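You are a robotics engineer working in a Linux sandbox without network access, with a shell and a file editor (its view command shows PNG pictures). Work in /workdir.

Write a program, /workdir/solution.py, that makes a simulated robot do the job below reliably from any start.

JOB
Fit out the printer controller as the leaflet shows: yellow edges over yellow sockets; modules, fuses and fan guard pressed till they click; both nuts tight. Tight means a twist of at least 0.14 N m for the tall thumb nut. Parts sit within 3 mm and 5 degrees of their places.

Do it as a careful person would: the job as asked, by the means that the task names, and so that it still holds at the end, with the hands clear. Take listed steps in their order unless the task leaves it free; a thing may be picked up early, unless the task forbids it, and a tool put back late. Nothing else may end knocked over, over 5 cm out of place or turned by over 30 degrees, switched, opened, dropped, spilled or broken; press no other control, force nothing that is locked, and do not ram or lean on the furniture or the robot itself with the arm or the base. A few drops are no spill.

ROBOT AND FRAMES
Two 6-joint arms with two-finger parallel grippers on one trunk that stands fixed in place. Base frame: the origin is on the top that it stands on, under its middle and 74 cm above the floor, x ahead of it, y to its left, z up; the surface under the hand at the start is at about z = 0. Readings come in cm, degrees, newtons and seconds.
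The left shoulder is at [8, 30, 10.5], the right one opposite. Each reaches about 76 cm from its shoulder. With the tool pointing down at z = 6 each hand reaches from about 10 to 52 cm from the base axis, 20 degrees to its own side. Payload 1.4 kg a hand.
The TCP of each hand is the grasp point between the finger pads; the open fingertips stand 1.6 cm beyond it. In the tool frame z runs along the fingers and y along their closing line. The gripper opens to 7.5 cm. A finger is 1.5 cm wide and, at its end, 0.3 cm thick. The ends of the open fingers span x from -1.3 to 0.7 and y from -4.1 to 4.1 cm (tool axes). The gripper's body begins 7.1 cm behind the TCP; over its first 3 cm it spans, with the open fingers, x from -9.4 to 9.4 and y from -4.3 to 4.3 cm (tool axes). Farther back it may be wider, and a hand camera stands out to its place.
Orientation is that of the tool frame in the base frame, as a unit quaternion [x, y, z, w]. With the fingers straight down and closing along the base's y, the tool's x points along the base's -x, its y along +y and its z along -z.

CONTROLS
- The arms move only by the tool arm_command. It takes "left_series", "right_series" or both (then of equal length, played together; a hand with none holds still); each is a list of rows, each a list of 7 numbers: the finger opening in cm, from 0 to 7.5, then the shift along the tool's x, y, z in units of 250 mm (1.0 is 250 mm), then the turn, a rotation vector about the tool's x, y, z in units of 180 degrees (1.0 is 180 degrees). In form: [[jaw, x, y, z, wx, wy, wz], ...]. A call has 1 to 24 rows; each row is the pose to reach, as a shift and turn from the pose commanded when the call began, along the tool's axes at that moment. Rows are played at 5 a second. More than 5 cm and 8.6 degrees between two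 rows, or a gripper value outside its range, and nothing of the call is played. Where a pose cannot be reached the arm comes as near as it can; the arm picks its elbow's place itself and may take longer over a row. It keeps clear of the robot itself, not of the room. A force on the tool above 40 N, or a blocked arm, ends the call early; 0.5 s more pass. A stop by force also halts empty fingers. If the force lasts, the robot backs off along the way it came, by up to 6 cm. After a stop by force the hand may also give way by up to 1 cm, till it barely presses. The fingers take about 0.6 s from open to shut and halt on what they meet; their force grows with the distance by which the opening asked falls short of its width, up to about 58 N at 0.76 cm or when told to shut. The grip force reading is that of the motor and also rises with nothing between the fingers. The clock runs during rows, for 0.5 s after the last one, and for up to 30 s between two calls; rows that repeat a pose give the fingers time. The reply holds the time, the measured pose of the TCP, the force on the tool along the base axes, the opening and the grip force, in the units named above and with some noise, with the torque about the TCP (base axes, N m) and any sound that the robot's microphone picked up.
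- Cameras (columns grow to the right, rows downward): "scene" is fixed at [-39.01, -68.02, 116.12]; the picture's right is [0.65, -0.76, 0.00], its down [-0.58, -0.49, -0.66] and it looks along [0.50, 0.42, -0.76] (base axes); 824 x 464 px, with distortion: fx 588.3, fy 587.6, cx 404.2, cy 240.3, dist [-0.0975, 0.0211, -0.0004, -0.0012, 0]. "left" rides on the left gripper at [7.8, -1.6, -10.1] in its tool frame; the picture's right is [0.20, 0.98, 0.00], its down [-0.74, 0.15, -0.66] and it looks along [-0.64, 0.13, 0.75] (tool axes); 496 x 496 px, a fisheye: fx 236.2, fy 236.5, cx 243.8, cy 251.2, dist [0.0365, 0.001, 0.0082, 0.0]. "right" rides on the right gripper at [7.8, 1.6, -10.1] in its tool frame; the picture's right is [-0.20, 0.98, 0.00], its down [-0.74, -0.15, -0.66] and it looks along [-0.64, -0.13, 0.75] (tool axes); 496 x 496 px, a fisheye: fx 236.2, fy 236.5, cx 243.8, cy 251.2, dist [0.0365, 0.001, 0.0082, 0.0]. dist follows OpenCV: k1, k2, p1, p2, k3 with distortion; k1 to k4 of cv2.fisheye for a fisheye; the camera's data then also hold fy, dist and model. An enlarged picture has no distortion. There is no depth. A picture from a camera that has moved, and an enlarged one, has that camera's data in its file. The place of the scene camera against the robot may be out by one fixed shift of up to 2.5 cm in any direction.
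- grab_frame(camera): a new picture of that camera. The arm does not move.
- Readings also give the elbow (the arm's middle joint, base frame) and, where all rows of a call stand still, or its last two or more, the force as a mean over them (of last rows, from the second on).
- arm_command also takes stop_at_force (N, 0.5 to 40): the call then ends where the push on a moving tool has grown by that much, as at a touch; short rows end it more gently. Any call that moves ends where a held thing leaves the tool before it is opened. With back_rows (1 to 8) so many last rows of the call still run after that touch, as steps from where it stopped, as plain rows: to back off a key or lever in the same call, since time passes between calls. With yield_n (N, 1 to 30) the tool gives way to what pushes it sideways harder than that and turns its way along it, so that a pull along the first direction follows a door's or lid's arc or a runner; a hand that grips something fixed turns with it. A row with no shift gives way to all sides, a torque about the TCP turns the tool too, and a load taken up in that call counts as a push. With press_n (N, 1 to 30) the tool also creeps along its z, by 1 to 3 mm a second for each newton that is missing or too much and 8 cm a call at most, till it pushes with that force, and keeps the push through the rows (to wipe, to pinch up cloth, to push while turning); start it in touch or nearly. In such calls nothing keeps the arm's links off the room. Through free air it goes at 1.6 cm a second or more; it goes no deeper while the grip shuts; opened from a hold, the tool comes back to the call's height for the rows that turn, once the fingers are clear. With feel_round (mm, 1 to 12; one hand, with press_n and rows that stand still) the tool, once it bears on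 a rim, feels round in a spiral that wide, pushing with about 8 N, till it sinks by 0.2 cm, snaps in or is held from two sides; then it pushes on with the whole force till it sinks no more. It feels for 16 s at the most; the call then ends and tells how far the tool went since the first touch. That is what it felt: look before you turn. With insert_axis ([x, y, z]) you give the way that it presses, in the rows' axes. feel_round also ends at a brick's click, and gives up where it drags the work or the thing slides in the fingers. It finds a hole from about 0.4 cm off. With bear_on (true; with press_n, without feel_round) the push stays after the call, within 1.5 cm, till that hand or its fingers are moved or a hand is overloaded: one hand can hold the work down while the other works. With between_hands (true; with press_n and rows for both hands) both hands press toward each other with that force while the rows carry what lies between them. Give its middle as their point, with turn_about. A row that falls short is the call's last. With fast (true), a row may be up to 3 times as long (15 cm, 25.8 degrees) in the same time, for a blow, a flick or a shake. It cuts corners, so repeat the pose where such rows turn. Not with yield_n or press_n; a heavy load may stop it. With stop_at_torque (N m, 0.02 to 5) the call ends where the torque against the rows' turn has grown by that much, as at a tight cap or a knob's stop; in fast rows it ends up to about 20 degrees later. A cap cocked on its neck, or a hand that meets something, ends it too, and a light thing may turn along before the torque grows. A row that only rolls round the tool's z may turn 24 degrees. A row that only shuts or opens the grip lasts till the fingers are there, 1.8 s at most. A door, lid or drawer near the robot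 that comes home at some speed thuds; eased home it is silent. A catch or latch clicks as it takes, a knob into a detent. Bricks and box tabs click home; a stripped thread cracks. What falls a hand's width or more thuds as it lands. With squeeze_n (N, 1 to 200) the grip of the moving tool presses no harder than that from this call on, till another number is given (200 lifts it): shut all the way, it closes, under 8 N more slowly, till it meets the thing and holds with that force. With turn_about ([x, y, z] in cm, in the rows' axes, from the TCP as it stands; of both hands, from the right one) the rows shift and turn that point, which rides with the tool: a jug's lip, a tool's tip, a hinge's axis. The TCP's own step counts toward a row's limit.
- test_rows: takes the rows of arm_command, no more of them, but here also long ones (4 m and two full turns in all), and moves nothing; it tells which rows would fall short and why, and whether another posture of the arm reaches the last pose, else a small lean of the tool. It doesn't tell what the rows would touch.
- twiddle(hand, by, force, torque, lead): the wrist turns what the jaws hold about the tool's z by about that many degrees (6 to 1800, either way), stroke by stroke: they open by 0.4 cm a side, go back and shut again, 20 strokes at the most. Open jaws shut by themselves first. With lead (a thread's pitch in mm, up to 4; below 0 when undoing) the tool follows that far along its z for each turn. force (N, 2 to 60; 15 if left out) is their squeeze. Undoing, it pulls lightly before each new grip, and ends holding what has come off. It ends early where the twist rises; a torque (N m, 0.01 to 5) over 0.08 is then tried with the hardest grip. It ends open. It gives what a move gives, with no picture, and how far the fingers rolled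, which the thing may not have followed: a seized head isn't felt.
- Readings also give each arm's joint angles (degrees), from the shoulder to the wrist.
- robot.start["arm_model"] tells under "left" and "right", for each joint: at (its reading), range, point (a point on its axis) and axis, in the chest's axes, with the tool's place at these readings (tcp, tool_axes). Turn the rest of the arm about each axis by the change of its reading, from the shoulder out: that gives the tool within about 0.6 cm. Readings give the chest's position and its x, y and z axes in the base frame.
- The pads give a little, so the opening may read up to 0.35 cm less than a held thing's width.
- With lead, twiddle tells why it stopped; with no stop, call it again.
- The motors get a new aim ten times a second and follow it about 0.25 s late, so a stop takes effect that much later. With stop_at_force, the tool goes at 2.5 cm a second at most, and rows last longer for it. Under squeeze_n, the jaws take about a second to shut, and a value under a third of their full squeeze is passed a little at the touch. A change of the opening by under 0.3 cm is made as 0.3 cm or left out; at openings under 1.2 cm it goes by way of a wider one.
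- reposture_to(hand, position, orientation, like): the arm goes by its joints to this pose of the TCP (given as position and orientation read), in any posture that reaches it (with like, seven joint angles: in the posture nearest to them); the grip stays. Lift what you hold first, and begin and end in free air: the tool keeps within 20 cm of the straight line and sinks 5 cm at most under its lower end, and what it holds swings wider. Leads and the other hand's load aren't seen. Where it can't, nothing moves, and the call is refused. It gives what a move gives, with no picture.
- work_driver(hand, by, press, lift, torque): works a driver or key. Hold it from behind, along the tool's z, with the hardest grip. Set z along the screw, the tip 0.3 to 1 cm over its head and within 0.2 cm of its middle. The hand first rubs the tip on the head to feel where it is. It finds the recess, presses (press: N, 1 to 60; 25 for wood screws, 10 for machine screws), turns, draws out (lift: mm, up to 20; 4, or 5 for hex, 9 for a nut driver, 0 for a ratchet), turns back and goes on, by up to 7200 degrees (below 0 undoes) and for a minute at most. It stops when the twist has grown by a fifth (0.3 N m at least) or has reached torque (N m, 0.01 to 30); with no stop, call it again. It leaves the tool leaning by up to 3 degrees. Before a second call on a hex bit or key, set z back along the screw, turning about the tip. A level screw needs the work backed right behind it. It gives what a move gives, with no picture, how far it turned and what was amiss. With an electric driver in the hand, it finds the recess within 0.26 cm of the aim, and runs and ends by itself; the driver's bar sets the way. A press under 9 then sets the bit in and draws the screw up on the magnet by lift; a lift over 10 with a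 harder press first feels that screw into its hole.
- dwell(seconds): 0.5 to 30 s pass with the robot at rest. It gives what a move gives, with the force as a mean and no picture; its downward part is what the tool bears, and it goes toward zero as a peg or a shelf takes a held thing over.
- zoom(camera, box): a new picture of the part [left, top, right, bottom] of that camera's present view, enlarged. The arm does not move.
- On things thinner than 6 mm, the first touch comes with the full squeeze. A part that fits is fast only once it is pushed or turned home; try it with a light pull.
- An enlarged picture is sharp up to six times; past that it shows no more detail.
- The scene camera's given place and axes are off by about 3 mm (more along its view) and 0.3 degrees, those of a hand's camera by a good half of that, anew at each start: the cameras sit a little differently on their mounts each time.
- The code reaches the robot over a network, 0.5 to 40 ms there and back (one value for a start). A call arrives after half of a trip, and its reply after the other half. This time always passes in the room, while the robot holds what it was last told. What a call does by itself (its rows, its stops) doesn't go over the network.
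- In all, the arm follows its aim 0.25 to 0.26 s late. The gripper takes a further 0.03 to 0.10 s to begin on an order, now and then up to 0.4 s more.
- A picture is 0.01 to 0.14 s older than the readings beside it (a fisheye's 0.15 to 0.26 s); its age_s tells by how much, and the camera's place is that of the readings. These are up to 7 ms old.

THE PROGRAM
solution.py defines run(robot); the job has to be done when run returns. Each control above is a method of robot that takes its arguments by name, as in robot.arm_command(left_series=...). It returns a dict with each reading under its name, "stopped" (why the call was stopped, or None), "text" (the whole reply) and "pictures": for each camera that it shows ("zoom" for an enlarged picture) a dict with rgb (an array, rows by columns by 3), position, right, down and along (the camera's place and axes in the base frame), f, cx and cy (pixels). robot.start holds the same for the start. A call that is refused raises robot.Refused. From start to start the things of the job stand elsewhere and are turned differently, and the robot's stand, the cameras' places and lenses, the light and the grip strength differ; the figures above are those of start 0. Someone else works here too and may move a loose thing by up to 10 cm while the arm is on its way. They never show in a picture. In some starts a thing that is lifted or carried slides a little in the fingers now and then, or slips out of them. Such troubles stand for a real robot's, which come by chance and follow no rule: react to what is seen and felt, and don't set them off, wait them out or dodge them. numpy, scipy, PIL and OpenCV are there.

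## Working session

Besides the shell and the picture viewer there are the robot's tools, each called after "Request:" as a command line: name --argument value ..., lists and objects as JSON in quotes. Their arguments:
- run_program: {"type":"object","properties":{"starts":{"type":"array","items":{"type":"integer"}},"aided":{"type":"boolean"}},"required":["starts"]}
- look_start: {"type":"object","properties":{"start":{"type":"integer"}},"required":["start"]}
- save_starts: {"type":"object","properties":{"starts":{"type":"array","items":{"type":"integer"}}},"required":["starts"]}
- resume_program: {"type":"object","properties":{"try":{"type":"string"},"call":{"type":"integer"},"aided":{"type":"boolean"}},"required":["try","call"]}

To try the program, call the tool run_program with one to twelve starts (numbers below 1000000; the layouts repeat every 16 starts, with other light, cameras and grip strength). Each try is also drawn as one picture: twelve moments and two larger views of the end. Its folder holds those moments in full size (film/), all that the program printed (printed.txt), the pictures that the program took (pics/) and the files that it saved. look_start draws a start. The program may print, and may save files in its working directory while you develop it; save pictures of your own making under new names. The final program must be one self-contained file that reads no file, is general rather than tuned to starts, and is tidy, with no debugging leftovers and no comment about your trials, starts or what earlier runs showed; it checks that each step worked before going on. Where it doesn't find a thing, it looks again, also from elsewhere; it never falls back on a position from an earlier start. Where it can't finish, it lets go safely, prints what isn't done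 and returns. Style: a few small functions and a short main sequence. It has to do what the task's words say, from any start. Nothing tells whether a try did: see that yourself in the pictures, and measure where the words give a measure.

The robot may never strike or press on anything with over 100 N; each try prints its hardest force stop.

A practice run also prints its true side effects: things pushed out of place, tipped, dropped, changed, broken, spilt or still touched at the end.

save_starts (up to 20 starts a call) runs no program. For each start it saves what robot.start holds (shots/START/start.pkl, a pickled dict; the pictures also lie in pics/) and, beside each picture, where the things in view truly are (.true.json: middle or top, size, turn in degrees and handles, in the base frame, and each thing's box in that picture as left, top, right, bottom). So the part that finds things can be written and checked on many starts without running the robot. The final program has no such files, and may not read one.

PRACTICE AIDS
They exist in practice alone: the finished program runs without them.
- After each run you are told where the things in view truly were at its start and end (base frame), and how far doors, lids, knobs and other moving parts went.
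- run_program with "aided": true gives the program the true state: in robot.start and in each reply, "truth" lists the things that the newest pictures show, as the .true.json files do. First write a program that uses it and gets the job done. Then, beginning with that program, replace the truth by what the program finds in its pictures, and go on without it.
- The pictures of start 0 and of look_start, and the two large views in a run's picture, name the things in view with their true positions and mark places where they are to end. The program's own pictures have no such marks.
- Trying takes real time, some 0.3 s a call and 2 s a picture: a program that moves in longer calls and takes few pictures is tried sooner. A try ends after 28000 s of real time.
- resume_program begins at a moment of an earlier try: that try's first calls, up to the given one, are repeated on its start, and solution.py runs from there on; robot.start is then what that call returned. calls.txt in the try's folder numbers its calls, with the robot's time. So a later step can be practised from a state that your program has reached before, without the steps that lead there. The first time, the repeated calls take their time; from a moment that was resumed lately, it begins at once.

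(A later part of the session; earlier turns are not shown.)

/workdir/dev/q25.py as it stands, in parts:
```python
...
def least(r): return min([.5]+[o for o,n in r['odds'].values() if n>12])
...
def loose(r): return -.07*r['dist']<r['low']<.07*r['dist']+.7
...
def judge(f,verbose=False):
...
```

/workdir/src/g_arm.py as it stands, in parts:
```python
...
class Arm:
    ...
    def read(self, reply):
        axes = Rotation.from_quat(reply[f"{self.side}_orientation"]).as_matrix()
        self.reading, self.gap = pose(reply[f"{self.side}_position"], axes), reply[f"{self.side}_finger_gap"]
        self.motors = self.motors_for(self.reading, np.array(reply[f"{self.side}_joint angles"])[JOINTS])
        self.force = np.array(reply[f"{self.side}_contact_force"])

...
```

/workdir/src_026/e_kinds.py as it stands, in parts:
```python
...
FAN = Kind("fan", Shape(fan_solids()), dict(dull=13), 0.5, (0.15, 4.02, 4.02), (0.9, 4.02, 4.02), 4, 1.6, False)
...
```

```bash
cd /workdir; dev/lg 040_start334 729 752 3 200 2>/dev/null | cut -c1-170; cat src/l_grasps.py
```

```text
729 ~ search feed driver <[30.08 -32.85 -1.49 z(.21 .94 -.28)] .30>
729 ~ search red fuse <[30.93 -29.14 .30 z(-.21 -.97 .07)] .64>
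729 = identify (red fuse, [30.93 -29.14 .30 z(-.21 -.97 .07)])
730 r 10 j3.35 g3.29 f0 p [30.64 -30.55 5.35] F [-1 1 1]
730 take_hold right red fuse [30.93 -29.14 .30 z(-.21 -.97 .07)] [.95 2.85] True
731 ~ track red fuse <[31.20 -29.15 .53 z(-.20 -.98 -.04)] .60>
732 r 6 j3.35 g3.29 f0 p [30.76 -30.99 5.11] F [-2 1 0]
733 ~ track red fuse <[31.28 -28.99 .73 z(-.21 -.98 -.01)] .63>
734 r 7 j3.35 g3.29 f0 p [30.91 -30.45 3.53] F [0 1 1]
735 r 6 j3.35 g3.29 f0 p [30.85 -30.55 3.52] F [1 0 0]
735 = close_in [31.28 -28.99 .73 z(-.21 -.98 -.01)]
736 r 5 press_n 1 j3.35 g3.29 f0 p [30.89 -30.58 3.42] F [1 0 0]
737 r 2 j.00 g.00 f43 p [30.92 -30.56 3.42] F [0 1 0]
738 r 2 j3.35 g3.29 f0 p [30.86 -30.55 3.38] F [2 -1 0]
739 r 7 j3.35 g3.29 f0 p [30.77 -30.9 7.23] F [0 1 -2]
739 SETBACK the fingers didnt meet a part
739 take_stock
739 inspect right red fuse [30.73 -30.05 .57]
740 r 13 j3.35 g3.29 f0 p [28.38 -30.23 14.25] F [0 0 -1]
742 ~ search feed driver <[30.80 -30.06 -.55 z(.02 -.00 1.00)] .12>
742 ~ search red fuse <[31.28 -28.93 .69 z(-.21 -.98 .03)] .65>
742 = identify (red fuse, [31.28 -28.93 .69 z(-.21 -.98 .03)])
743 r 19 j3.51 g3.60 f0 p [28.53 -33.13 4.88] F [-1 0 2]
743 take_hold right red fuse [31.28 -28.93 .69 z(-.21 -.98 .03)] [1.11 3.01] True
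744 ~ track red fuse <[31.14 -29.24 .49 z(-.22 -.97 .10)] .67>
745 r 6 j3.51 g3.60 f0 p [28.97 -32.42 3.67] F [0 -2 -1]
746 ~ track red fuse <[31.19 -29.11 .44 z(-.21 -.97 .11)] .65>
747 r 7 j3.51 g3.60 f1 p [29.36 -31.11 2.66] F [-13 -20 20]
748 r 4 press_n 1 j3.51 g3.60 f0 p [29.43 -31.64 2.8] F [0 0 -1]
748 = close_in [31.19 -29.11 .44 z(-.21 -.97 .11)]
749 r 5 press_n 1 j3.51 g3.60 f0 p [29.48 -31.67 2.48] F [-1 1 0]
750 r 2 j.00 g.00 f42 p [29.51 -31.74 2.46] F [0 0 0]
751 r 2 j3.51 g3.50 f0 p [29.5 -31.69 2.41] F [-1 1 0]
752 r 7 j3.51 g3.50 f0 p [28.15 -34.04 5.56] F [1 0 -1]
752 SETBACK the fingers didnt meet a part
752 take_stock
752 inspect right red fuse [31.08 -29.85 .92]
# ---------------------------------------------------------------- ways to hold a part
# A grasp is the tool's pose in the part's frame.

PITCHES, SPARE, EDGE = (0, 12, -12, 24, -24, 36, -36), 0.7, 0.58  # degrees; cm beside a part; half a fingertip's width
REACH_SLACK, STEEPEST = 4, 44  # degrees: left to each joint; of a hand's lean over the bench
PASSING, SHIFTING = 4, 30  # the costs of a pass from hand to hand, and of laying a part down to pick it anew


@dataclass
class Grasps:
    frames: np.ndarray
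    widths: np.ndarray
    costs: np.ndarray

    def __getitem__(self, among):
        return Grasps(self.frames[among], self.widths[among], self.costs[among])

    def __add__(self, other):
        return Grasps(*(np.concatenate(pair) for pair in zip(vars(self).values(), vars(other).values())))

    def plus(self, costs):
        """Those that further costs leave possible, the cheapest first."""
        costs = self.costs + costs
        return Grasps(self.frames, self.widths, costs)[np.argsort(costs)[: np.isfinite(costs).sum()]]


def gathered(entries):
    return Grasps(*map(np.array, zip(*entries)))


@functools.cache
def top_grasps(kind):
    height, *widths = kind.top
    return gathered((pose((*kind.shape.centre[:2], height + rise + EDGE * abs(np.sin(np.radians(pitch))))) @ turn(Z, yaw) @ DOWN
                     @ turn(Y, pitch) @ pose(-TIP * Z), widths[1 - round(yaw / 90) % 2], (pitch / 17) ** 2 + 8 * rise)
                    for yaw in range(0, 360, 30 if kind is NUT else 90) for pitch in PITCHES for rise in kind.rises)


@functools.cache
def side_grasps(kind):
    """The fingers reach in from a side of the part, or from under it; or they only take it by its ends, to shift it."""
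    edge, *widths = kind.side
    entries = []
    for quarter, pitch, flip in itertools.product(range(4), PITCHES, (0, 180)):
        level = turn(Z, 90 * quarter) @ frame_along(-Y, Z)
        depth, width = widths[1 - quarter % 2], widths[quarter % 2]
        tool = turn(Z, flip) @ pose((0, 0, min(depth / 2, 0.6) - TIP))
        entries.append((pose((*kind.shape.centre[:2], edge - EDGE)) @ level @ turn(Y, pitch) @ tool, width, (pitch / 25) ** 2))
        if not flip:
            entries.append((pose((*kind.shape.centre[:2], edge)) @ turn(Z, 90 * quarter) @ turn(Y, pitch) @ pose(-TIP * Z), depth, 2 + (pitch / 17) ** 2))
        if depth < 1 or kind.shape.radius < 1.8:
            entries.append((pose(kind.shape.centre) @ level @ turn(Z, 90) @ turn(Y, pitch) @ tool, kind.shape.sizes[2], 3 + (pitch / 25) ** 2))
    return gathered(entries)


def shifting_grasps(bench, kind, frame, count=1500):
    """Nips from all sides, which only serve to get a part out of a corner."""
    corners, centre, random = moved(frame, kind.shape.corners), middle(kind, frame), bench.random.uniform
    headings, leans, off_middle = turn(Z, random(0, 360, count)) @ DOWN, random(-60, 60, count).clip(-43, 43), random(-1, 1, count)
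    along = 0.7 * np.sin(np.radians(leans)) + 0.4 * off_middle * np.maximum(np.ptp(corners @ headings[:, :3, 0].T, axis=0) - 0.8, 0)
    heights = max(centre[2] - 0.4, corners[:, 2].min()) + EDGE * abs(np.sin(np.radians(leans)))
    tips = centre * (1, 1, 0) + np.outer(heights, Z) + along[:, None] * headings[:, :3, 0]
    closing = abs(headings[:, :3, 1] @ frame[:3, :3])
    if kind is NUT:
        closing[:, :2] = length(closing[:, :2])[:, None]
    askew = np.degrees(np.arccos(closing.max(1).clip(0, 1)))
    return Grasps(inverse(frame) @ pose(tips) @ headings @ turn(Y, leans) @ pose(-TIP * Z),
                  kind.shape.sizes[closing.argmax(1)] + askew / 100, SHIFTING + 6 + (askew / 12) ** 2 + 2 * off_middle ** 2)


def barred(possible):
    return np.where(possible, 0, np.inf)


def strain(bench, arm, tools, opening=None):
    """The cost of poses that take the joints near their limits or stretch the arm, there or on the way down to them."""
    poses = np.stack([tools, tools @ pose(-3 * Z), bench.raised(arm, tools @ pose(-3 * Z), opening)])
    slack, elbow = arm.slack(poses).min(0), np.nan_to_num(arm.solve(poses)[..., 2]).min(0)
    return barred(slack > REACH_SLACK) + 8 / np.maximum(slack, 1) + 0.8 * np.maximum(33 - elbow, 0)


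def fitting_costs(bench, arm, kind, place, grasps):
    """For each grasp: the cost of fitting the part with it, and the pose that the part then gets."""
    goals = bench.board @ pose(place) @ kind.symmetries
    tools = goals[:, None] @ grasps.frames
    lean = angle_between(grasps.frames[:, :3, 2], -Z)
    costs = strain(bench, arm, tools, 3) + barred((lean < kind.most_lean) & (arm.slack(pose((kind.entry + 2) * Z) @ tools) > REACH_SLACK))
    if kind is NUT:  # the farther the wrist can roll from there, the better
        free = np.cumprod([np.roll(arm.slack(tools) > REACH_SLACK, k, 0) for k in range(13)], 0).sum(0)
        costs += barred(free > 3) + (13 - free) / 1.5 + abs(arm.chain.roll(arm.solve(tools)) + 90) / 30
    costs, shape = np.where(np.isnan(costs), np.inf, costs), board_shape(bench)
    best = costs.argmin(0)
    costs = costs.min(0)
    for k in np.flatnonzero(np.isfinite(costs)):
        spheres = np.concatenate([arm.hand_spheres(grasps.widths[k] + spare) for spare in (-0.1, 0.5)])
        room = shape.clearance(moved(inverse(bench.board) @ tools[best[k], k], spheres[:, :3])) - spheres[:, 3]
        costs[k] += barred(room.min() > -0.05 and room[spheres[:, 3] > 0].min() > 1)
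    return costs, goals[best]


def fitting_grasps(bench, arm, kind, place):
    grasps = top_grasps(kind)
    return grasps.plus(fitting_costs(bench, arm, kind, place, grasps)[0])


def hidden_share(obstacles, eye, kind, frame):
    """How much of a part is hidden from an eye."""
    points = moved(frame, kind.shape.points[:: len(kind.shape.points) // 40])
    return np.mean(obstacles.cast(eye, points - eye)[0] < 1)


def passing_costs(giver, kind, grasp, width, takes):
    """The cost of taking the part with each of some grasps while the giver has it in a grasp of its own. The hands also
    have to pass each other as one comes and the other goes, and fingers on the same faces must not overlap."""
    hand = Shape(placed(grasp, giver.hand_solids(width) + fingers(round(width + 1, 1)).solids), 99)
    costs = []
    for frame, wide in zip(takes.frames, takes.widths):
        spheres = np.concatenate([giver.other.hand_spheres(wide + spare) for spare in (0, 2 * SPARE)])
        shifts = np.outer((0, -2.5, -5, 0, 0), frame[:3, 2]) + np.outer((0, 0, 0, 2.5, 5), grasp[:3, 2])
        rooms = (hand.clearance(moved(pose(shifts) @ frame, spheres[:, :3])) - spheres[:, 3]).min(1)
        room = (rooms - (0, 0.15, 0.5, 0, 0)).min()
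        hidden = hidden_share(hand, moved(frame, giver.other.mount[:3, 3] - 2 * Z), kind, np.eye(4))
        overlap = max(0.5 - rooms[0], 0) * (grasp[:3, 1] @ frame[:3, 1]) ** 2
        costs.append(barred(room > 0.05) + 0.3 / (0.1 + max(room, 0)) + 6 * hidden ** 2 + 20 * overlap)
    return np.array(costs)


def useful_grasps(bench, arm, kind, place):
    """All grasps, each with the cost of what has to follow it: fitting, passing on, or laying down elsewhere."""
    grasps = top_grasps(kind) + side_grasps(kind) if kind.side else top_grasps(kind)
    takes = fitting_grasps(bench, arm.other, kind, place)[:10]
    costs = np.minimum(fitting_costs(bench, arm, kind, place, grasps)[0], SHIFTING)
    for k in np.flatnonzero(angle_between(grasps.frames[:, :3, 2], -Z) > 60):
        passing = takes.costs + passing_costs(arm, kind, grasps.frames[k], grasps.widths[k], takes)
        costs[k] = min(costs[k], PASSING + passing.min(initial=np.inf))
    return grasps.plus(costs)


def picking_poses(kind, frame, grasps, most_lean=180):
    """Poses of the tool for a part that lies in some pose: the fingers are level and stay above the ground.
    Also how far that leaves them from where the grasps would have them (cm, degrees)."""
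    tools = frame[..., None, :, :] @ grasps.frames
    tips, closing = moved(tools, TIP * Z), tools[..., :3, 1]
    across = unit(closing * (1, 1, 0) + 1e-9 * X)
    ahead = np.cross(across, Z)
    lean = np.arctan2((tools[..., :3, 2] * ahead).sum(-1), -tools[..., 2, 2]).clip(*np.radians((-most_lean, most_lean)))[..., None]
    along = np.sin(lean) * ahead - np.cos(lean) * Z
    level = frame_along(along, np.cross(across, along), tips - TIP * along)
    heights = moved(frame, kind.shape.corners)[..., 2]
    ground = heights.min(-1) + np.clip(0.5 * np.ptp(heights, axis=-1) - 0.4, -0.1, 0.3)
    sunk = np.maximum(ground[..., None] - moved(level, fingers(3.0).corners)[..., 2].min(-1), 0)
    return pose(sunk[..., None] * Z) @ level, sunk, angle_between(closing, across)


def picking_costs(bench, arm, kind, frame, grasps):
    """The cost of each grasp for a part that lies in some pose (or in each of several), by the arm's reach and by
    what has failed there."""
    tools, sunk, skew = picking_poses(kind, frame, grasps)
    steep = angle_between(tools[..., :3, 2], -Z)
    failures = sum((distances < 2.5) & (angles < 25) for distances, angles in (apart(tools, miss) for miss in bench.misses))
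    return (strain(bench, arm, tools, 3) + barred((steep < STEEPEST) & (skew < (46 if kind is NUT else 36)) & (sunk < 0.9))
            + (skew / 20) ** 2 * (kind is not NUT) + 4 * sunk ** 2 + (steep / 25) ** 2 + 7 * failures)


def picking_pose(bench, kind, frame, grasp, most_lean=180):
    """The tool's pose for one grasp, raised if the fingers would meet higher ground beside the part; also by how much."""
    tool = picking_poses(kind, frame, grasp, most_lean)[0][0]
    points = moved(tool, np.concatenate([finger_points(round(grasp.widths[0] + spare, 1))[:, :3] for spare in (0, 2 * SPARE)]))
    levels = bench.chart.at(bench.chart.colours["level"], points)
    rise = (levels + 0.15 - points[:, 2])[levels > moved(frame, kind.shape.corners)[:, 2].min() + 0.25].max(initial=0)
    return pose(rise * Z) @ tool, rise


def reaching_costs(bench, arm, tools, opening):
    """The cost of poses, and of those above them, by how near they take the arm to the fixtures and to the robot itself."""
    postures = arm.solve(np.stack([tools, bench.raised(arm, tools @ pose(-3 * Z), opening)]))
    fixed = bench.fixtures(-9, tools[0, :3, 3]) + arm.other.link_solids(arm.other.motors)[:1]
    gaps, room = bench.gaps(arm, postures, fixed, opening).min(0), bench.own_room(arm, postures, opening).min(0)
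    return barred((gaps > 0.6) & (room > -0.6)) + 3 * np.maximum(3 - gaps, 0) + 2 * np.maximum(4 - room, 0)


def crowding_cost(bench, arm, kind, frame, grasp, heights):
    """The cost of a grasp by what stands in the way of the hand and of its camera, and by how little it gets of the part."""
    tool, rise = picking_pose(bench, kind, frame, grasp)
    centres, radii = arm.spheres(arm.solve(pose(-rise * Z) @ tool), min(grasp.widths[0] + 2 * SPARE, WIDEST))
    centres, radii = centres[7:], radii[7:]
    lows = centres[:, 2] + rise - radii
    sight = np.linspace(middle(kind, frame) - 0.6 * Z, moved(tool, arm.mount[:3, 3] - 2 * Z), 30)[3:]
    clash, hidden = (np.maximum(bench.chart.at(heights, points) - levels, 0).max() for points, levels in ((centres, lows), (sight, sight[:, 2])))
    points = moved(inverse(tool) @ frame, kind.shape.points)
    bite = np.minimum(TIP - points[:, 2], EDGE - abs(points[:, 0])).max()
    return barred(lows[radii > 0].min() > 0.8) + 4 * clash + 12 * hidden + 5 * rise + 250 * max(0.33 - bite, 0)


def picking_grasps(bench, arm, kind, frame, grasps):
    """The best of the grasps that can pick a part where it lies, the very best first."""
    grasps = grasps.plus(picking_costs(bench, arm, kind, frame, grasps))
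    if not len(grasps.costs):
        return grasps
    grasps = grasps.plus(reaching_costs(bench, arm, picking_poses(kind, frame, grasps)[0], min(grasps.widths.max() + 2 * SPARE, WIDEST)))[:500]
    heights, costs = bench.chart.heights(middle(kind, frame), kind.shape.radius + 0.8), np.full(len(grasps.costs), np.inf)
    for k, cost in enumerate(grasps.costs):
        if cost < (grasps.costs + costs).min():
            costs[k] = crowding_cost(bench, arm, kind, frame, grasps[[k]], heights)
    return grasps.plus(costs)
```

```bash
cd /workdir; cat src/h_chart.py src/i_bench.py; sed -n 60,91p src/c_models.py
```

```text
# ---------------------------------------------------------------- a chart of the bench top

CHART_CELL, CHART_COARSE = 0.25, 4
FAR = 51.5  # where tall things may begin
CHANNELS = ("blue", "red", "green", "yellow", "teal", "dull")


def disc(radius):
    return (length(grid(2 * int(radius / CHART_CELL) + 1, CHART_CELL)) <= radius).astype(np.uint8)


def disc_sum(image, radius):
    """The square cm of something within a radius of each cell."""
    return cv2.filter2D(image.astype(np.float32), -1, disc(radius) * CHART_CELL ** 2)


def opened(mask, radius):
    """A mask without what is too narrow for a disc."""
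    return cv2.morphologyEx(mask.astype(np.uint8), cv2.MORPH_OPEN, disc(radius)) > 0


def sight_quality(eye, points):
    """Above 1 where a camera is near and steep enough over points to show small parts."""
    rays = eye - points
    return 90 * rays[..., 2] ** 2 / length(rays) ** 3


class Chart:
    """The bench as seen from above, pieced together from wide pictures."""

    def __init__(self):
        x, y = np.meshgrid(np.arange(1, 65, CHART_CELL), np.arange(-74, 74, CHART_CELL), indexing="ij")
        self.points = np.dstack([x, y, np.full(x.shape, 0.6)])
        self.rgb, self.quality = np.full(self.points.shape, MAT, np.float32), np.zeros(x.shape)
        (self.ignored, self.plate), self.relief = np.zeros((2, *x.shape), bool), np.zeros(x.shape)

    def within(self, frame, *sizes):
        return (abs(moved(inverse(frame), self.points)[..., :2]) < np.divide(sizes, 2)).all(-1)

    def mark(self, shape, board, leaflet):
        """Notes where the fixed things are, and how high the board's shape stands in and next to each cell."""
        self.plate, relief, eye = self.within(board, 17, 25), np.zeros(self.relief.shape), 2000 * Z
        relief[self.plate] = eye[2] * (1 - shape.cast(eye, moved(inverse(board), self.points[self.plate] * (1, 1, 0)) - eye)[0])
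        self.relief = cv2.dilate(np.maximum(relief, 0), np.ones((3, 3)))
        self.ignored = self.within(board, 12.4, 17.4) | self.within(board, 3, 21.2) | self.near(np.zeros(3), 7)
        for side in (1, -1):
            self.ignored |= self.within(pose((6, 30 * side, 0)), 9, 22)
        if leaflet is not None:
            self.ignored |= self.within(leaflet @ pose(14 * X), 29, 43.5)
        self.forget_colours()

    def add(self, view):
        coarse = self.points[::CHART_COARSE, ::CHART_COARSE]
        shown = view.shows(coarse) & (angle_between(coarse - view.eye, view.camera[:3, 2]) < 57)
        shown = np.kron(cv2.erode(shown.astype(np.uint8), np.ones((3, 3))), np.ones((CHART_COARSE,) * 2))
        quality = sight_quality(view.eye, self.points) * shown
        newer = quality > np.clip(0.8 * self.quality, 0.4, 1.5)
        self.rgb[newer], self.quality[newer] = view.sample(view.pixels(self.points), 1)[newer], quality[newer]
        self.forget_colours()

    def near(self, point, radius):
        return length(self.points[..., :2] - point[:2]) < radius

    def clear(self, point, radius):
        self.rgb[self.near(point, radius)] = MAT
        self.forget_colours()

    def forget_colours(self):
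        self.__dict__.pop("colours", None)

    def colours(self):
        """Masks of the cells that show each colour and of those that show anything but bare ground; the ground's level."""
        alike = dict(zip(COLOURS, np.moveaxis(likeness(self.rgb, RANGES), -1, 0)))
        pink = opened(disc_sum(alike["pink"] > 0.3, 1) > 1.5, 2).astype(np.uint8)
        if pink.any():
            cv2.fillConvexPoly(pink, cv2.boxPoints(cv2.minAreaRect(cv2.findNonZero(pink))).round().astype(int), 1)
        pad = disc_sum(pink, 1.1) > 0.01
        alike["red"] = np.maximum(alike["red"], alike["pink"] * ~pad)
        ground = np.max([alike["mat"], alike["wood"], alike["pink"] * pad], 0)
        alike["dull"] = np.max([alike[name] for name in ("dark", "grey", "light")], 0)
        found = {name: (alike[name] > 0.4) & (alike[name] > ground) & ~self.ignored for name in (*CHANNELS, "board")}
        bright = np.any([found[name] for name in CHANNELS[:-1]], 0)
        found["dull"] = opened(found["dull"] & ~bright & ~self.plate, 0.4)
        found["thing"] = bright | opened((ground < 0.15) & ~self.ignored & ~self.plate, 0.4)
        bulky = opened((disc_sum(found["thing"], 1.5) > 2.5) | (self.quality == 0) & ~self.ignored, 3)
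        found["tall"] = bulky & (self.points[..., 0] > FAR) & (disc_sum(found["teal"], 14) < 4)
        return found | {"pad": pad, "level": np.maximum(self.relief, 0.6 * (disc_sum(pink, 0.4) > 0.01))}

    def peaks(self, image, blur, least):
        """A mask of the peaks of a blurred image."""
        image = cv2.GaussianBlur(image.astype(np.float32), (0, 0), blur / CHART_CELL)
        return (image >= cv2.dilate(image, np.ones((13, 13)))) & (image > least)

    def spots(self, kind):
        """Points where something of a kind may lie, the likeliest first."""
        shown, (telling, size) = self.colours, next(iter(kind.looks.items()))
        crowding = (disc_sum(shown["thing"], 5) - disc_sum(shown["thing"], 3.2)) / 46 * (kind is not LID)
        cells = self.peaks(shown["thing"], 0.8, 0.2) & (crowding < 0.4)
        for name in kind.looks.keys() - {"dull"}:
            cells |= self.peaks(shown[name], 0.45 * np.sqrt(kind.looks[name] + 0.3), 0.06)
        misfits = {name: (np.sqrt(abs(disc_sum(shown[name], 2.5))) - np.sqrt(kind.looks.get(name, 0))) ** 2 for name in CHANNELS}
        misfits["dull"] = np.where(self.plate, np.minimum(misfits["dull"], 0.6), misfits["dull"] / (1 if telling == "dull" else 3))
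        misfit = sum(misfits.values()) + crowding * (8 if telling == "dull" else 2) + (length(self.points - 25 * X) / 55) ** 4
        cells &= (misfit < 6.5) & (abs(self.points[..., 1]) < 72) & (disc_sum(shown["tall"], 2) < 0.1)
        return self.points[cells][np.argsort(misfit[cells])]

    def at(self, image, points):
        cells = np.round((points[..., :2] - self.points[0, 0, :2]) / CHART_CELL).astype(int).clip(0, np.array(image.shape) - 1)
        return image[cells[..., 0], cells[..., 1]]

    def lane(self, y):
        """How far the far end of the bench is free of tall things, to either side of a y."""
        ys = self.points[0, :, 1]
        shut = np.r_[ys[0], ys[(self.colours["tall"] & (self.points[..., 0] < 63)).any(0)], ys[-1]]
        return np.array([shut[shut <= y].max(initial=ys[0]), shut[shut >= y].min(initial=ys[-1])])

    def room(self):
        """How far each cell is from all but open ground."""
        taken = self.colours["thing"] | self.colours["pad"] | self.ignored | self.plate | (self.quality == 0)
        return cv2.distanceTransform((~taken).astype(np.uint8), cv2.DIST_L2, 5) * CHART_CELL

    def ground(self, point, radius):
        """The height that a part with its middle over a point may rest at: on what is under that, or across the
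        board's tall things within its radius."""
        level = self.colours["level"]
        return level[self.near(point, 0.3) | self.near(point, radius) & (level > 1)].max(initial=0)

    def heights(self, but, radius):
        """How high what lies in each cell may be, but for what is within a radius of a point."""
        things = self.colours["thing"] & ~self.near(but, radius)
        large = opened(disc_sum(things, 1) > 1.5, 3.2)
        return np.max([self.relief, 1.7 * things, 3.4 * large, 6.3 * (large & self.colours["teal"])], 0)
# ---------------------------------------------------------------- the bench, and getting about over it

CRUISE = 7.5  # the height that clears all parts
FEET = Shape([box(0, y, 23.6, 26.6, 0, 7, "dark") for y in (30, -30)], 99)  # about the arms' bases; the robot keeps its hands out


class Bench:
    """Both arms and all that is known about the room."""

    def __init__(self, robot):
        self.arms = [Arm(robot, side) for side in ("left", "right")]
        self.arms[0].other, self.arms[1].other = self.arms[::-1]
        self.chart, self.random = Chart(), np.random.default_rng(0)
        self.board, self.leaflet, self.fitted, self.notes = None, None, [], []
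        self.looks, self.misses = [], []  # points with the ray that they were looked at by; poses of picks that failed

    def note(self, point, kind):
        """Remembers what lies at a point: a kind of part, or None."""
        self.forget(point)
        self.notes.append((point, kind))

    def forget(self, point):
        self.notes = [note for note in self.notes if length(note[0][:2] - point[:2]) > 2.2]

    def nearest(self, point):
        return min(self.arms, key=lambda arm: length(arm.chain.points[0] - point))

    def fixtures(self, floor=0.0, visiting=None):
        """Solids to keep clear of. The far end of the bench is open only about a point that is to be visited."""
        solids = [box(0, 0, 400, 400, -10, floor, "wood"), rod(0, 0, 11, 0, 8, "dark"), box(-7, 0, 20, 9, 0, 90, "dark"),
                  box(90, 0, 40, 400, 0, 90, "grey")]
        lane = (0, 0) if visiting is None or visiting[0] < FAR - 14 else self.chart.lane(visiting[1])
        solids += [box(FAR + 20, y, 40, 200, 0, 22, "grey") for y in np.add(lane, (-100, 100))]
        if self.lid_top():
            solids += placed(self.board, [box(0, 0, 6, 21, 0, self.lid_top() - 1.5, "light"), box(0, 0, 6, 6, 0, self.lid_top(), "teal")])
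        if self.leaflet is None:
            return solids + [box(FAR + 15, 0, 40, 400, 0, 12, "grey")]
        return solids + placed(self.leaflet, [(*[np.array([(0, y, 0), (19.5, y, 0), (13.5, y, 26.7)])[::-1] for y in (-21.2, 21.2)], "light")])

    def gaps(self, arm, postures, solids, opening=None):
        """For each posture, how far the arm stays from the solids. Its upper arm may be low."""
        centres, radii = arm.spheres(np.asarray(postures), opening)
        return (Shape(solids, 99).clearance(centres) - radii)[..., 3:].min(-1)

    def own_room(self, arm, postures, opening=None):
        """How far the hand stays from where the robot, going by its readings, would halt it: at the arms' feet, its own
        base and its upper arm."""
        centres, radii = arm.spheres(postures - arm.offsets, opening)
        centres = centres - arm.shift
        own = np.concatenate([centres[..., :5, :], np.broadcast_to(arm.limbs[0][1], centres[..., :1, :].shape)], -2)
        room = (length(centres[..., 19:, None, :] - own[..., None, :, :]) - radii[19:, None]).min(-1) - 6
        return np.minimum(room, FEET.clearance(centres[..., 19:, :])).min(-1)

    def folded(self, arm, postures):
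        return self.own_room(arm, postures) < 0

    def route(self, arm, start, goal, visiting=None):
        """Corners of a clear way between two postures, or None."""
        solids = self.fixtures(CRUISE - 1.5, visiting) + arm.other.solids()

        def margins(postures):
            return np.min([self.gaps(arm, postures, solids), arm.chain.slack(postures), self.own_room(arm, postures)], 1)

        def clear(corners):
            return (margins(np.concatenate([np.linspace(a, b, int(abs(a - b).max() / 4) + 2) for a, b in itertools.pairwise(corners)])) > least).all()

        least = np.minimum((1.5, 0, 0), margins(np.array([start, goal])) - 0.3)
        ways = [[start, goal]]
        for wander in np.linspace(0.1, 1.5, 120):
            lift = wander * (self.random.normal(size=6) * (12, 10, 10, 18, 18, 8) - (0, 25, 0, 15, 0, 0))
            shares = np.sort(self.random.uniform(-0.2, 1.2, self.random.integers(1, 3))).clip(0, 1)
            ways.append([start, *(start + share * (goal - start) + lift for share in shares), goal])
        return next(filter(clear, ways), None)

    def raised(self, arm, tools, opening=None):
        """Poses lifted till the fingers and their load clear all parts; far ones are also drawn in, to stay in reach."""
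        centres, radii = arm.spheres(arm.motors, opening)
        lowest = moved(tools, moved(inverse(arm.tool), centres[radii == 0]))[..., 2].min(-1)
        lift, outward = np.maximum(self.cruise(tools[..., :3, 3]) - lowest, 0), (tools[..., :3, 3] - arm.chain.points[0]) * (1, 1, 0)
        return pose(lift[..., None] * (Z - unit(outward) * np.clip(length(outward) / 12 - 2.8, 0, 0.8)[..., None])) @ tools

    def cruise(self, points):
        near_lid = self.lid_top() > 0 and length(points[..., :2] - self.board[:2, 3]) < 16
        return np.where(near_lid, self.lid_top() + 1.5, CRUISE)

    def lid_top(self):
        return LID_REST + 6.4 if any(kind is LID for kind, _ in self.fitted) else 0

    def travel(self, arm, tool):
        """Goes to a pose: straight up from among the parts, over them by a clear way, and straight down."""
        start, end = self.raised(arm, arm.tool), self.raised(arm, tool)
        first, last = arm.line(arm.tool, start) or [arm.motors], arm.line(end, tool)
        way = last and self.route(arm, first[-1], arm.solve(end), max(start[:3, 3], end[:3, 3], key=lambda point: point[0]))
        if not way:
            raise NoWay("no clear way")
        arm.play(arm.steps([arm.motors, *first, *way, *last]))

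    def park(self, arm):
        """Draws an arm back to its own side, out of the other's way."""
        x, y, _ = arm.chain.points[0]
        tool = pose((x + 21, 1.33 * y, 22)) @ turn(Z, 25 * np.sign(y)) @ turn(Y, 140)
        if apart(arm.tool, tool)[0] > 3:
            self.travel(arm, tool)

    def make_room(self, arm, tool):
        """Parks the other arm if it is near the way to a pose."""
        postures = np.linspace(arm.motors, arm.solve(self.raised(arm, tool)), 8)
        if not self.gaps(arm, postures, arm.other.solids()).min() > 7:
            self.park(arm.other)

    def viewpoints(self, arm, points, distances, slant=0.45, count=4000):
        """Reachable poses of the tool that each have one of the points in clear view."""
        points = np.reshape(points, (-1, 3))[self.random.integers(len(np.reshape(points, (-1, 3))), size=count)]
        backs = unit(self.random.normal(size=(count, 3)) * (slant, slant, 0) + Z)
        eyes = points + backs * self.random.uniform(*distances, (count, 1))
        tools = frame_along(-backs, self.random.normal(size=(count, 3)), eyes) @ turn(X, -26) @ inverse(arm.mount)
        tools = tools[arm.slack(tools) > 5]
        postures = arm.solve(tools)
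        solids = self.fixtures(CRUISE) + arm.other.solids()
        return tools[:600][(self.gaps(arm, postures[:600], solids) > 1.5) & ~self.folded(arm, postures[:600])]

    def effort(self, arm, tools):
        """About how many seconds it takes to get to poses."""
        return length((arm.solve(tools) - arm.motors) * (1.2, 1, 1, 1, 1, 1)) / 40

    def go_to_best(self, arm, tools, costs):
        for tool in tools[np.argsort(costs)[:4]]:
            with contextlib.suppress(NoWay):
                return self.travel(arm, tool)
        raise NoWay("nowhere to look from")
    for side in (1, -1):
        solids += [box(0, side * STUD_Y, 2, 2, 0, 0.68, "light", 0.2), rod(0, side * STUD_Y, 0.65, 0.68, 0.68 + DECAL, "hole")]
        solids += [box(0, side * (4.2 + 0.7 * k), 6, 0.24, 3.2, 3.2 + DECAL, "dark") for k in range(5)]
    return solids


DRIVER_SPOTS, RELAY_SPOTS = [(2.6, 5.4), (2.6, 1.8), (2.6, -1.8), (2.6, -5.4)], [(-2.4, 5.4), (-2.4, 1.8)]
RADIO_SPOT, FUSE_SPOTS = (-2.6, -1.9), {"green": (-3.6, -5.6), "red": (-1.0, -5.6)}


def socket(x, y, long, wide, colour, wall=0.085):
    return [box(x, y, long, wide, PCB_TOP, SOCKET_TOP, colour),
            box(x, y, long - 2 * wall, wide - 2 * wall, SOCKET_TOP, SOCKET_TOP + DECAL, "dark")]


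def module_sockets(x, y, apart_by, yellow_pins, dark_pins):
    return (socket(x, y + apart_by / 2, yellow_pins * PITCH + 0.205, 0.5, "yellow")
            + socket(x, y - apart_by / 2, dark_pins * PITCH + 0.205, 0.5, "dark")
            + [box(x, y, 2.45, 2.86, PCB_TOP, PCB_TOP + DECAL, "light"), box(x, y, 2.31, 2.71, PCB_TOP, PCB_TOP + 2 * DECAL, "board")])


def board_solids():
    """The plate with its tray and circuit board; the origin is under the plate's middle."""
    solids = [box(0, 0, 16, 24, 0, 0.4, "dark", 0.6), box(0, 0, 10, 15, 0.4, PCB_TOP, "board")]
    for side in (1, -1):
        solids += [box(side * 5.56, 0, 0.3, 16.42, 0.4, 1.62, "light"), box(0, side * 8.06, 11.42, 0.3, 0.4, 1.62, "light"),
                   box(0, side * 9.16, 2, 1.9, 0.4, 1.56, "light", 0.2), rod(0, side * STUD_Y, 0.55, 1.56, 3.07, "grey")]
    for spots, *sizes in ((DRIVER_SPOTS, 1.27, 8, 8), (RELAY_SPOTS, 1.0, 6, 4), ([RADIO_SPOT], 2.0, 7, 7)):
        solids += [solid for spot in spots for solid in module_sockets(*spot, *sizes)]
    solids += [solid for colour, spot in FUSE_SPOTS.items() for solid in socket(*spot, 0.66, 2.0, colour, 0.165)]
    solids += [rod(4.3, y, 0.65, PCB_TOP, 1.98, "light") for y in (-3.6, 0, 3.6)]
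    return solids + [box(-0.2, y, 1.0, 1.2, PCB_TOP, 1.455, "dark") for y in (0, 3.6)]
```

```bash
cd /workdir; cat src/j_survey.py | sed -n 1,141p
```

```text
# ---------------------------------------------------------------- getting to know the bench

JOINT_PLAY, OFFSET_SPREAD = (0.12, 0.12, 0.12, 0.2, 0.2, 0.2), (0.45, 0.55, 0.3, 3, 1.5, 2.5)  # degrees


def board_shape(bench):
    """The board with all that has been fitted to it."""
    return board_with(tuple(bench.fitted))


@functools.cache
def board_with(steps):
    solids = [solid for kind, place in steps for solid in placed(pose(place), kind.shape.solids)]
    return Shape(BOARD.solids + solids, 0.15)


def calibrate(bench, arm, sighting, focus):
    """Takes a sighting of the board in, and finds the board's pose and the arms' errors that explain all so far."""
    seen = inverse(arm.tool) @ sighting.frame @ pose(focus)
    play = to_twist(inverse(arm.tool @ seen) @ arm.tool_at(arm.motors + np.diag(JOINT_PLAY)) @ seen)
    noise = np.linalg.cholesky(play.T @ play + np.diag(np.repeat([0.05, 0.003], 3) ** 2))
    arm.sightings.append((arm.motors, seen, pose(focus), np.linalg.inv(noise)))

    def misses(values):
        bench.board, result = pose((*values[:2], 0)) @ turn(Z, values[2]), []
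        for each, errors in zip(bench.arms, values[3:].reshape(2, 9)):
            each.offsets, each.shift = errors[:6], errors[6:]
            result += [each.offsets / OFFSET_SPREAD, (each.tool_at(each.chain.rest) - each.chain.rest_tool)[:3, 3] / 0.22]
            if each.sightings:
                motors, sights, foci, weights = map(np.array, zip(*each.sightings))
                result += list((weights @ to_twist(inverse(bench.board @ foci) @ each.tool_at(motors) @ sights)[..., None])[..., 0])
        return np.concatenate(result)

    board = sighting.frame if bench.board is None else bench.board
    start = np.r_[board[:2, 3], swing(Z, X, board[:3, 0]), np.ravel([(*each.offsets, *each.shift) for each in bench.arms])]
    misses(least_squares(misses, start + 1e-3, loss="soft_l1", f_scale=2, xtol=1e-4).x)


def sweep(bench, until=lambda: False):
    """Takes wide pictures, each from where it shows the most that is still unseen, till the chart is whole."""
    chart = bench.chart
    points, unseen = chart.points[::12, ::12], lambda: (chart.quality[::12, ::12] < 1) & ~chart.ignored[::12, ::12]
    for arm in bench.arms:
        bench.park(arm.other)
        distance, rival = (length(points[..., :2] - each.chain.points[0, :2]) for each in (arm, arm.other))
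        own = (distance < rival + 8) & (distance > 9) & (distance < 66)
        for _ in range(6):
            wanted = points[own & unseen()]
            if until() or len(wanted) < 12:
                break
            tools = bench.viewpoints(arm, wanted, (26, 44))
            cameras = tools @ arm.mount
            local = unit(moved(inverse(cameras), wanted))
            shown = (local[..., 2] > 0.58) & (local[..., 1] < 0.4 * abs(local[..., 0]) - 0.2)
            gains = (shown & (sight_quality(cameras[:, None, :3, 3], wanted) > 1.1)).sum(1)
            if gains.max(initial=0) < 8:
                break
            bench.go_to_best(arm, tools, -gains / (6 + bench.effort(arm, tools)))
            chart.add(bench_view(bench, arm))


def bench_view(bench, arm):
    """A wide picture, less what the leaflet and the hands' loads hide."""
    view = arm.wide_view()
    view.blockers += [(each.load.shape, each.part) for each in bench.arms if each.load]
    return view if bench.leaflet is None else view.behind(LEAFLET, bench.leaflet)


def rough_board(bench):
    """The middle of the greenest patch of the chart, if that can be the circuit board."""
    green = disc_sum(bench.chart.colours["board"] & (bench.chart.points[..., 0] < FAR - 5), 8)
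    return bench.chart.points[green > 0.97 * green.max()].mean(0) if green.max() > 30 else None


def sight_board(bench, arm, centre):
    view = arm.close_view(centre, 16)
    guesses = pose((*centre[:2], 0)) @ turns(36) if bench.board is None else [bench.board]
    seen = track(view, BOARD, guesses, 7, leeway=(3, 8), tries=4)
    starts = [seen.frame @ nudge for nudge in (np.eye(4), pose(0.5 * Y), pose(-0.5 * Y))]
    seen = max((fit(view, BOARD, start, 0.3, (1, 4)) for start in starts), key=lambda sighting: sighting.weight)
    if seen.share > 0.4:
        calibrate(bench, arm, seen, (0, 0, PCB_TOP))
    return seen.share > 0.4


def study_board(bench, arm, centre, views=4):
    """Looks at the board in postures that differ as much as may be."""
    bench.park(arm.other)
    postures, good = [], 0
    while good < views and len(postures) < 3 * views:
        centre = centre if bench.board is None else bench.board[:3, 3]
        tools = bench.viewpoints(arm, centre, (22, 36))
        novelty = np.min([length(arm.solve(tools) - earlier) for earlier in postures] + [np.full(len(tools), 90)], 0)
        bench.go_to_best(arm, tools, bench.effort(arm, tools) - novelty / 18)
        postures.append(arm.motors)
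        good += sight_board(bench, arm, centre)
    if good < 2:
        raise Setback("the board can't be made out")


def find_leaflet(bench):
    """It stands somewhere behind the board."""
    centre = moved(bench.board, (25, 0, 10))
    arm = bench.nearest(centre)
    bench.park(arm.other)
    for _ in range(4):
        eyes = (20, centre[1], 38) + bench.random.normal(size=(3000, 3)) * (5, 10, 4)
        tools = frame_along(centre - eyes, bench.random.normal(size=(3000, 3)), eyes) @ turn(X, -28) @ inverse(arm.mount)
        tools = tools[(arm.slack(tools) > 5) & (length(eyes - centre) > 42)]
        tools = tools[bench.gaps(arm, arm.solve(tools), bench.fixtures(CRUISE) + arm.other.solids()) > 2]
        bench.go_to_best(arm, tools, bench.effort(arm, tools))
        view = arm.close_view(centre, 40)
        guesses = pose(centre - LEAFLET.centre * (1, 0, 0) - centre[2] * Z) @ turn(Z, np.arange(-12, 13, 4))
        seen = fit(view, LEAFLET, track(view, LEAFLET, guesses, 16, leeway=(8, 10), tries=3).frame, 1.5, (8, 10))
        if seen.share > 0.35 and abs(seen.frame[2, 3]) < 2 and angle_between(seen.frame[:3, 2], Z) < 8:
            bench.leaflet = pose((*seen.frame[:2, 3], 0)) @ turn(Z, swing(Z, Y, seen.frame[:3, 1]))
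            return


def chart_anew(bench):
    bench.chart, bench.notes = Chart(), []
    bench.chart.mark(board_shape(bench), bench.board, bench.leaflet)
    sweep(bench)


def first_look(bench, pictures):
    for arm in bench.arms:
        bench.chart.add(arm.view(pictures[arm.side]))
        arm.find_fingers()


def get_bearings(bench):
    if rough_board(bench) is None:
        sweep(bench, lambda: rough_board(bench) is not None)
    centre = rough_board(bench)
    if centre is None:
        raise Setback("the board isn't to be seen")
    for arm in (bench.nearest(centre), bench.nearest(centre).other):
        study_board(bench, arm, centre)
    find_leaflet(bench)
    chart_anew(bench)
```

```bash
cd /workdir/dev; cat q24.py q25.py; grep -n "def merit" -B22 -A14 ../src/d_vision.py
```

```text
"""all identify searches with their gates; marks those that are at a true part of that kind"""
from lib import *
import re
NAMES={'relay':'heater relay','radio':'radio module','lid':'controller lid','thumb nut':'tall thumb nut','fan':'cooling fan'}
rows=[]
for r in sorted(glob.glob('/workdir/runs/040_*')+glob.glob('/workdir/runs/034_*')):
    s=int(r.split('start')[1]); tr=truth(s%16); res={}
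    for l in open(r+'/log.txt'):
        m=re.match(r'\s*(\d+)\s+[\d.]+\s+= identify \(([^,]+),',l)
        if m: res[int(m[1])]=m[2]
    for c in cases(r):
        if c['fn']=='search' and c['call'] in res and c['share']>.2:
            k=next(k for k in KINDS if k.name==c['shape']); v=case_view(c); od=colour_odds(v,k.shape,c['frame']); ce=middle(k,c['frame'])
            near=min(tr,key=lambda t:length(np.array(t['centre'][:2])-ce[:2])+99*(t['size'][0]>8 and t['name']!='controller lid')); d=length(np.array(near['centre'][:2])-ce[:2])
            rows.append(dict(run=r[-12:],call=c['call'],kind=k.name,share=c['share'],count=c['count'],odds=dict(zip(np.array(COLOURS)[np.unique(k.shape.colours)],[(round(float(o.mean()),2) if len(o) else None,len(o)) for o in od])),
              mean=np.concatenate(od).mean(),merit=merit(v,k.shape,type('S',(),c)),tell=shows_its_colour(v,k,c['frame']),got=res[c['call']],true=near['name'] if d<2.2 else None,same=d<2.2 and near['name']==NAMES.get(k.name,k.name),dist=length(ce-v.eye),low=moved(c['frame'],k.shape.corners)[:,2].min(),tilt=k.shape.tilt(c['frame'])))
pickle.dump(rows,open('idrows.pkl','wb'))
for r in rows:
    if r['same'] and r['got']!=r['kind']: print(r['run'][-3:],r['call'],r['kind'],'->',r['got'],'sh %.2f me %.2f od %.2f tell %d d %.0f low %.1f tilt %.0f'%(r['share'],r['merit'],r['mean'],r['tell'],r['dist'],r['low'],r['tilt']),{str(a):b for a,b in r['odds'].items() if a!='hole'})
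print(len(rows),sum(r['same'] for r in rows))
from lib import *
import collections
rows=pickle.load(open('idrows.pkl','rb')); K={k.name:k for k in KINDS}
G=collections.defaultdict(list)
for r in rows: G[r['run'],r['call']].append(r)
def least(r): return min([.5]+[o for o,n in r['odds'].values() if n>12])
def total(r): return sum(o*n for o,n in r['odds'].values() if n)*(K[r['kind']].shape.radius/18)**2
def loose(r): return -.07*r['dist']<r['low']<.07*r['dist']+.7
def old(r):
    k=K[r['kind']]; od=r['mean']+.4*(k is FAN and r['merit']>.5)
    return r['merit']*od*k.shape.radius*(r['merit']>(.3 if k.shape.radius<2.5 else .42) and od>.2 and r['tell'] and loose(r))
def new(r,a=.1,t=.3,vivid=0):
    k=K[r['kind']]; me=r['share']+a*least(r); od=r['mean']+.4*(k is FAN and me>.5); v=next(iter(k.looks))!='dull'
    return max(me,.01)*od*k.shape.radius**P*((r['share'] if v and vivid else me)>((vivid if v and vivid else t) if k.shape.radius<2.5 else .42) and od>.2 and r['tell'] and loose(r))
def judge(f,verbose=False):
    C=collections.Counter(); out=[]
    for key,g in G.items():
        best=max(g,key=f); got=best['kind'] if f(best)>0 else None
        true=next((r['kind'] for r in g if r['same']),None)
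        was=g[0]['got'] if g[0]['got']!='None' else None
        if true is None and was and got==was: C['moved']+=1; continue
        c='right' if got==true else 'missed' if got is None else 'ghost' if true is None else 'wrong'
        C[c]+=1
        if c!='right': out.append((c,key[0][-3:],key[1],true,got,'was',was,best['true'],'sh %.2f od %.2f least %.1f'%(best['share'],best['mean'],least(best))))
    if verbose: [print('  ',*o) for o in sorted(out,key=str)]
    return dict(C)
P=1; print(judge(old))
for P in (1,2,3):
  for a,t,v in ((.1,.3,0),(.05,.3,0),(.05,.27,0),(.05,.27,.27),(.03,.27,.22),(.05,.24,.22)): print(P,a,t,v,judge(lambda r:new(r,a,t,v)))
P=2; judge(lambda r:new(r,.05,.27,.27),True)
print({k.name:round(k.shape.radius,2) for k in KINDS})
print('-----')
T={'feed driver':[], 'red fuse':[]}
for key,g in G.items():
    true=next((r['kind'] for r in g if r['same']),None); d={r['kind']:r for r in g}
    if true in T and len(d)==2: T[true].append(' '.join('%.2f/%.1f/%.1f'%(d[k]['share'],d[k]['mean'],least(d[k])) for k in T))
for k,v in T.items(): print(k,len(v),' | '.join(sorted(v)))
for k in ('axis driver','radio','green fuse','red fuse','feed driver'):
    print(k,'false:',sorted(['%.2f/%.1f(%s)'%(r['share'],r['mean'],(r['true'] or '-')[-6:]) for r in rows if r['kind']==k and not r['same'] and r['got']!=k and r['tell'] and r['mean']>.2 and loose(r) and (k!='red fuse' or r['got']!='feed driver')],reverse=True)[:12])
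187-        home, change = to_twist(inverse(frame @ pivot) @ start @ pivot), np.zeros(6)
188-        for _ in range(5):
189-            weighted = slopes.T * (weights / (0.16 * reach ** 2 + (found - slopes @ change) ** 2))
190-            change = np.linalg.solve(weighted @ slopes + np.diag(stiffness), weighted @ found + stiffness * home)
191-        frame = frame @ pivot @ from_twist(change) @ inverse(pivot)
192-    return Sighting(frame, np.mean(strength * np.exp(-0.5 * (found - slopes @ change) ** 2)), len(found) * outlines[0].thinning)
193-
194-
195-def colour_odds(view, shape, frame):
196-    """For each of a shape's colours, the evidence at the points of a grid where it should show."""
197-    centre = moved(frame, shape.centre)
198-    points = moved(pose(centre) @ view.facing(centre), grid(36, shape.radius / 18))
199-    hit = shape.cast(moved(inverse(frame), view.eye), (points - view.eye).reshape(-1, 3) @ frame[:3, :3])[1]
200-    odds = evidence(view.sample(view.pixels(points), 2)).reshape(len(hit), -1)
201-    hit[~view.shows(points).ravel()] = NOTHING
202-    return [odds[hit == colour, colour] for colour in np.unique(shape.colours)]
203-
204-
205-def colour_match(view, shape, frame):
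206-    return sum(map(np.sum, colour_odds(view, shape, frame))) / 3000
207-
208-
209:def merit(view, shape, sighting):
210-    """A sighting's share of edges, less where one of the shape's colours fails to show."""
211-    return sighting.share + 0.1 * min([0.5] + [odds.mean() for odds in colour_odds(view, shape, sighting.frame) if len(odds) > 12])
212-
213-
214-def ranked(view, shape, sightings, oddness):
215-    """The sightings by how much of the picture they explain, the best first. Oddness gives the degrees by which a pose
216-    is otherwise than expected."""
217-    most = max(sighting.count for sighting in sightings) + 1
218-    return sorted(sightings, key=lambda s: oddness(s.frame) / 300 - s.weight / most - colour_match(view, shape, s.frame))
219-
220-
221-def track(view, shape, guesses, spread, focus=None, radius=None, leeway=(0.5, 10), tries=1):
222-    """Finds a shape within spread cm of one of some poses, judged by what lies within radius of its focus."""
223-    focus, cell = shape.centre if focus is None else focus, 2 * (radius or shape.radius) / CELLS
```

```bash
cd /workdir/dev; export OMP_NUM_THREADS=1 OPENBLAS_NUM_THREADS=1; cat > q27.py <<'E'
exec(open('q25.py').read().split("P=1; print")[0])
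def new2(r,vt=.27,Q=2,P=1,a=.1,E=1):
    k=K[r['kind']]; me=r['share']+.1*least(r); od=r['mean']+.4*(k is FAN and me>.5); v=next(iter(k.looks))!='dull'
    w=r['share'] if v else me
    return max(w,.01)**Q*max(od,0)**E*k.shape.radius**P*(w>((vt if v else .3) if k.shape.radius<2.5 else .42) and od>.2 and r['tell'] and loose(r))
print(judge(old))
for Q,P,E in ((1,1,1),(2,1,1),(2,2,1),(3,2,1),(2,1,.5),(3,1,.5),(2,2,.5),(3,3,1),(3,2,.5)):
    print(Q,P,E,[judge(lambda r:new2(r,vt,Q,P,.1,E)) for vt in (.3,.25)])
judge(lambda r:new2(r,.25,2,2,.1,.5),True)
E
python q27.py
```

```text
{'right': 480, 'moved': 108, 'missed': 13, 'wrong': 3, 'ghost': 1}
1 1 1 [{'right': 488, 'moved': 107, 'missed': 6, 'wrong': 2, 'ghost': 2}, {'right': 485, 'moved': 108, 'missed': 6, 'wrong': 2, 'ghost': 4}]
2 1 1 [{'right': 488, 'moved': 107, 'missed': 6, 'wrong': 2, 'ghost': 2}, {'right': 485, 'moved': 108, 'missed': 6, 'wrong': 2, 'ghost': 4}]
2 2 1 [{'right': 489, 'moved': 107, 'missed': 6, 'wrong': 1, 'ghost': 2}, {'right': 486, 'moved': 108, 'missed': 6, 'wrong': 1, 'ghost': 4}]
3 2 1 [{'right': 489, 'moved': 107, 'missed': 6, 'wrong': 1, 'ghost': 2}, {'right': 486, 'moved': 108, 'missed': 6, 'wrong': 1, 'ghost': 4}]
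2 1 0.5 [{'right': 489, 'moved': 107, 'missed': 6, 'wrong': 1, 'ghost': 2}, {'right': 486, 'moved': 108, 'missed': 6, 'wrong': 1, 'ghost': 4}]
3 1 0.5 [{'right': 489, 'moved': 107, 'missed': 6, 'wrong': 1, 'ghost': 2}, {'right': 486, 'moved': 108, 'missed': 6, 'wrong': 1, 'ghost': 4}]
2 2 0.5 [{'right': 489, 'moved': 107, 'missed': 6, 'wrong': 1, 'ghost': 2}, {'right': 486, 'moved': 108, 'missed': 6, 'wrong': 1, 'ghost': 4}]
3 3 1 [{'right': 489, 'moved': 107, 'missed': 6, 'wrong': 1, 'ghost': 2}, {'right': 486, 'moved': 108, 'missed': 6, 'wrong': 1, 'ghost': 4}]
3 2 0.5 [{'right': 489, 'moved': 107, 'missed': 6, 'wrong': 1, 'ghost': 2}, {'right': 486, 'moved': 108, 'missed': 6, 'wrong': 1, 'ghost': 4}]
   ghost 326 768 None green fuse was None None sh 0.29 od 1.87 least -0.0
   ghost 326 808 None green fuse was None None sh 0.29 od 1.51 least -0.1
   ghost 334 383 None relay was None None sh 0.45 od 1.56 least 0.5
   ghost 334 723 None red fuse was None None sh 0.46 od 3.12 least -2.0
   missed 300 359 thumb nut None was None tall thumb nut sh 0.37 od 1.06 least 0.5
   missed 302 409 relay None was None heater relay sh 0.25 od 0.87 least 0.2
   missed 315 159 axis driver None was None axis driver sh 0.24 od 0.99 least -0.3
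   missed 315 284 axis driver None was None axis driver sh 0.23 od 1.11 least 0.2
   missed 315 475 thumb nut None was None tall thumb nut sh 0.33 od 0.58 least -1.4
   missed 315 496 relay None was None heater relay sh 0.31 od 1.40 least -0.5
   wrong 313 293 feed driver red fuse was red fuse feed driver sh 0.37 od 2.96 least 0.5
```

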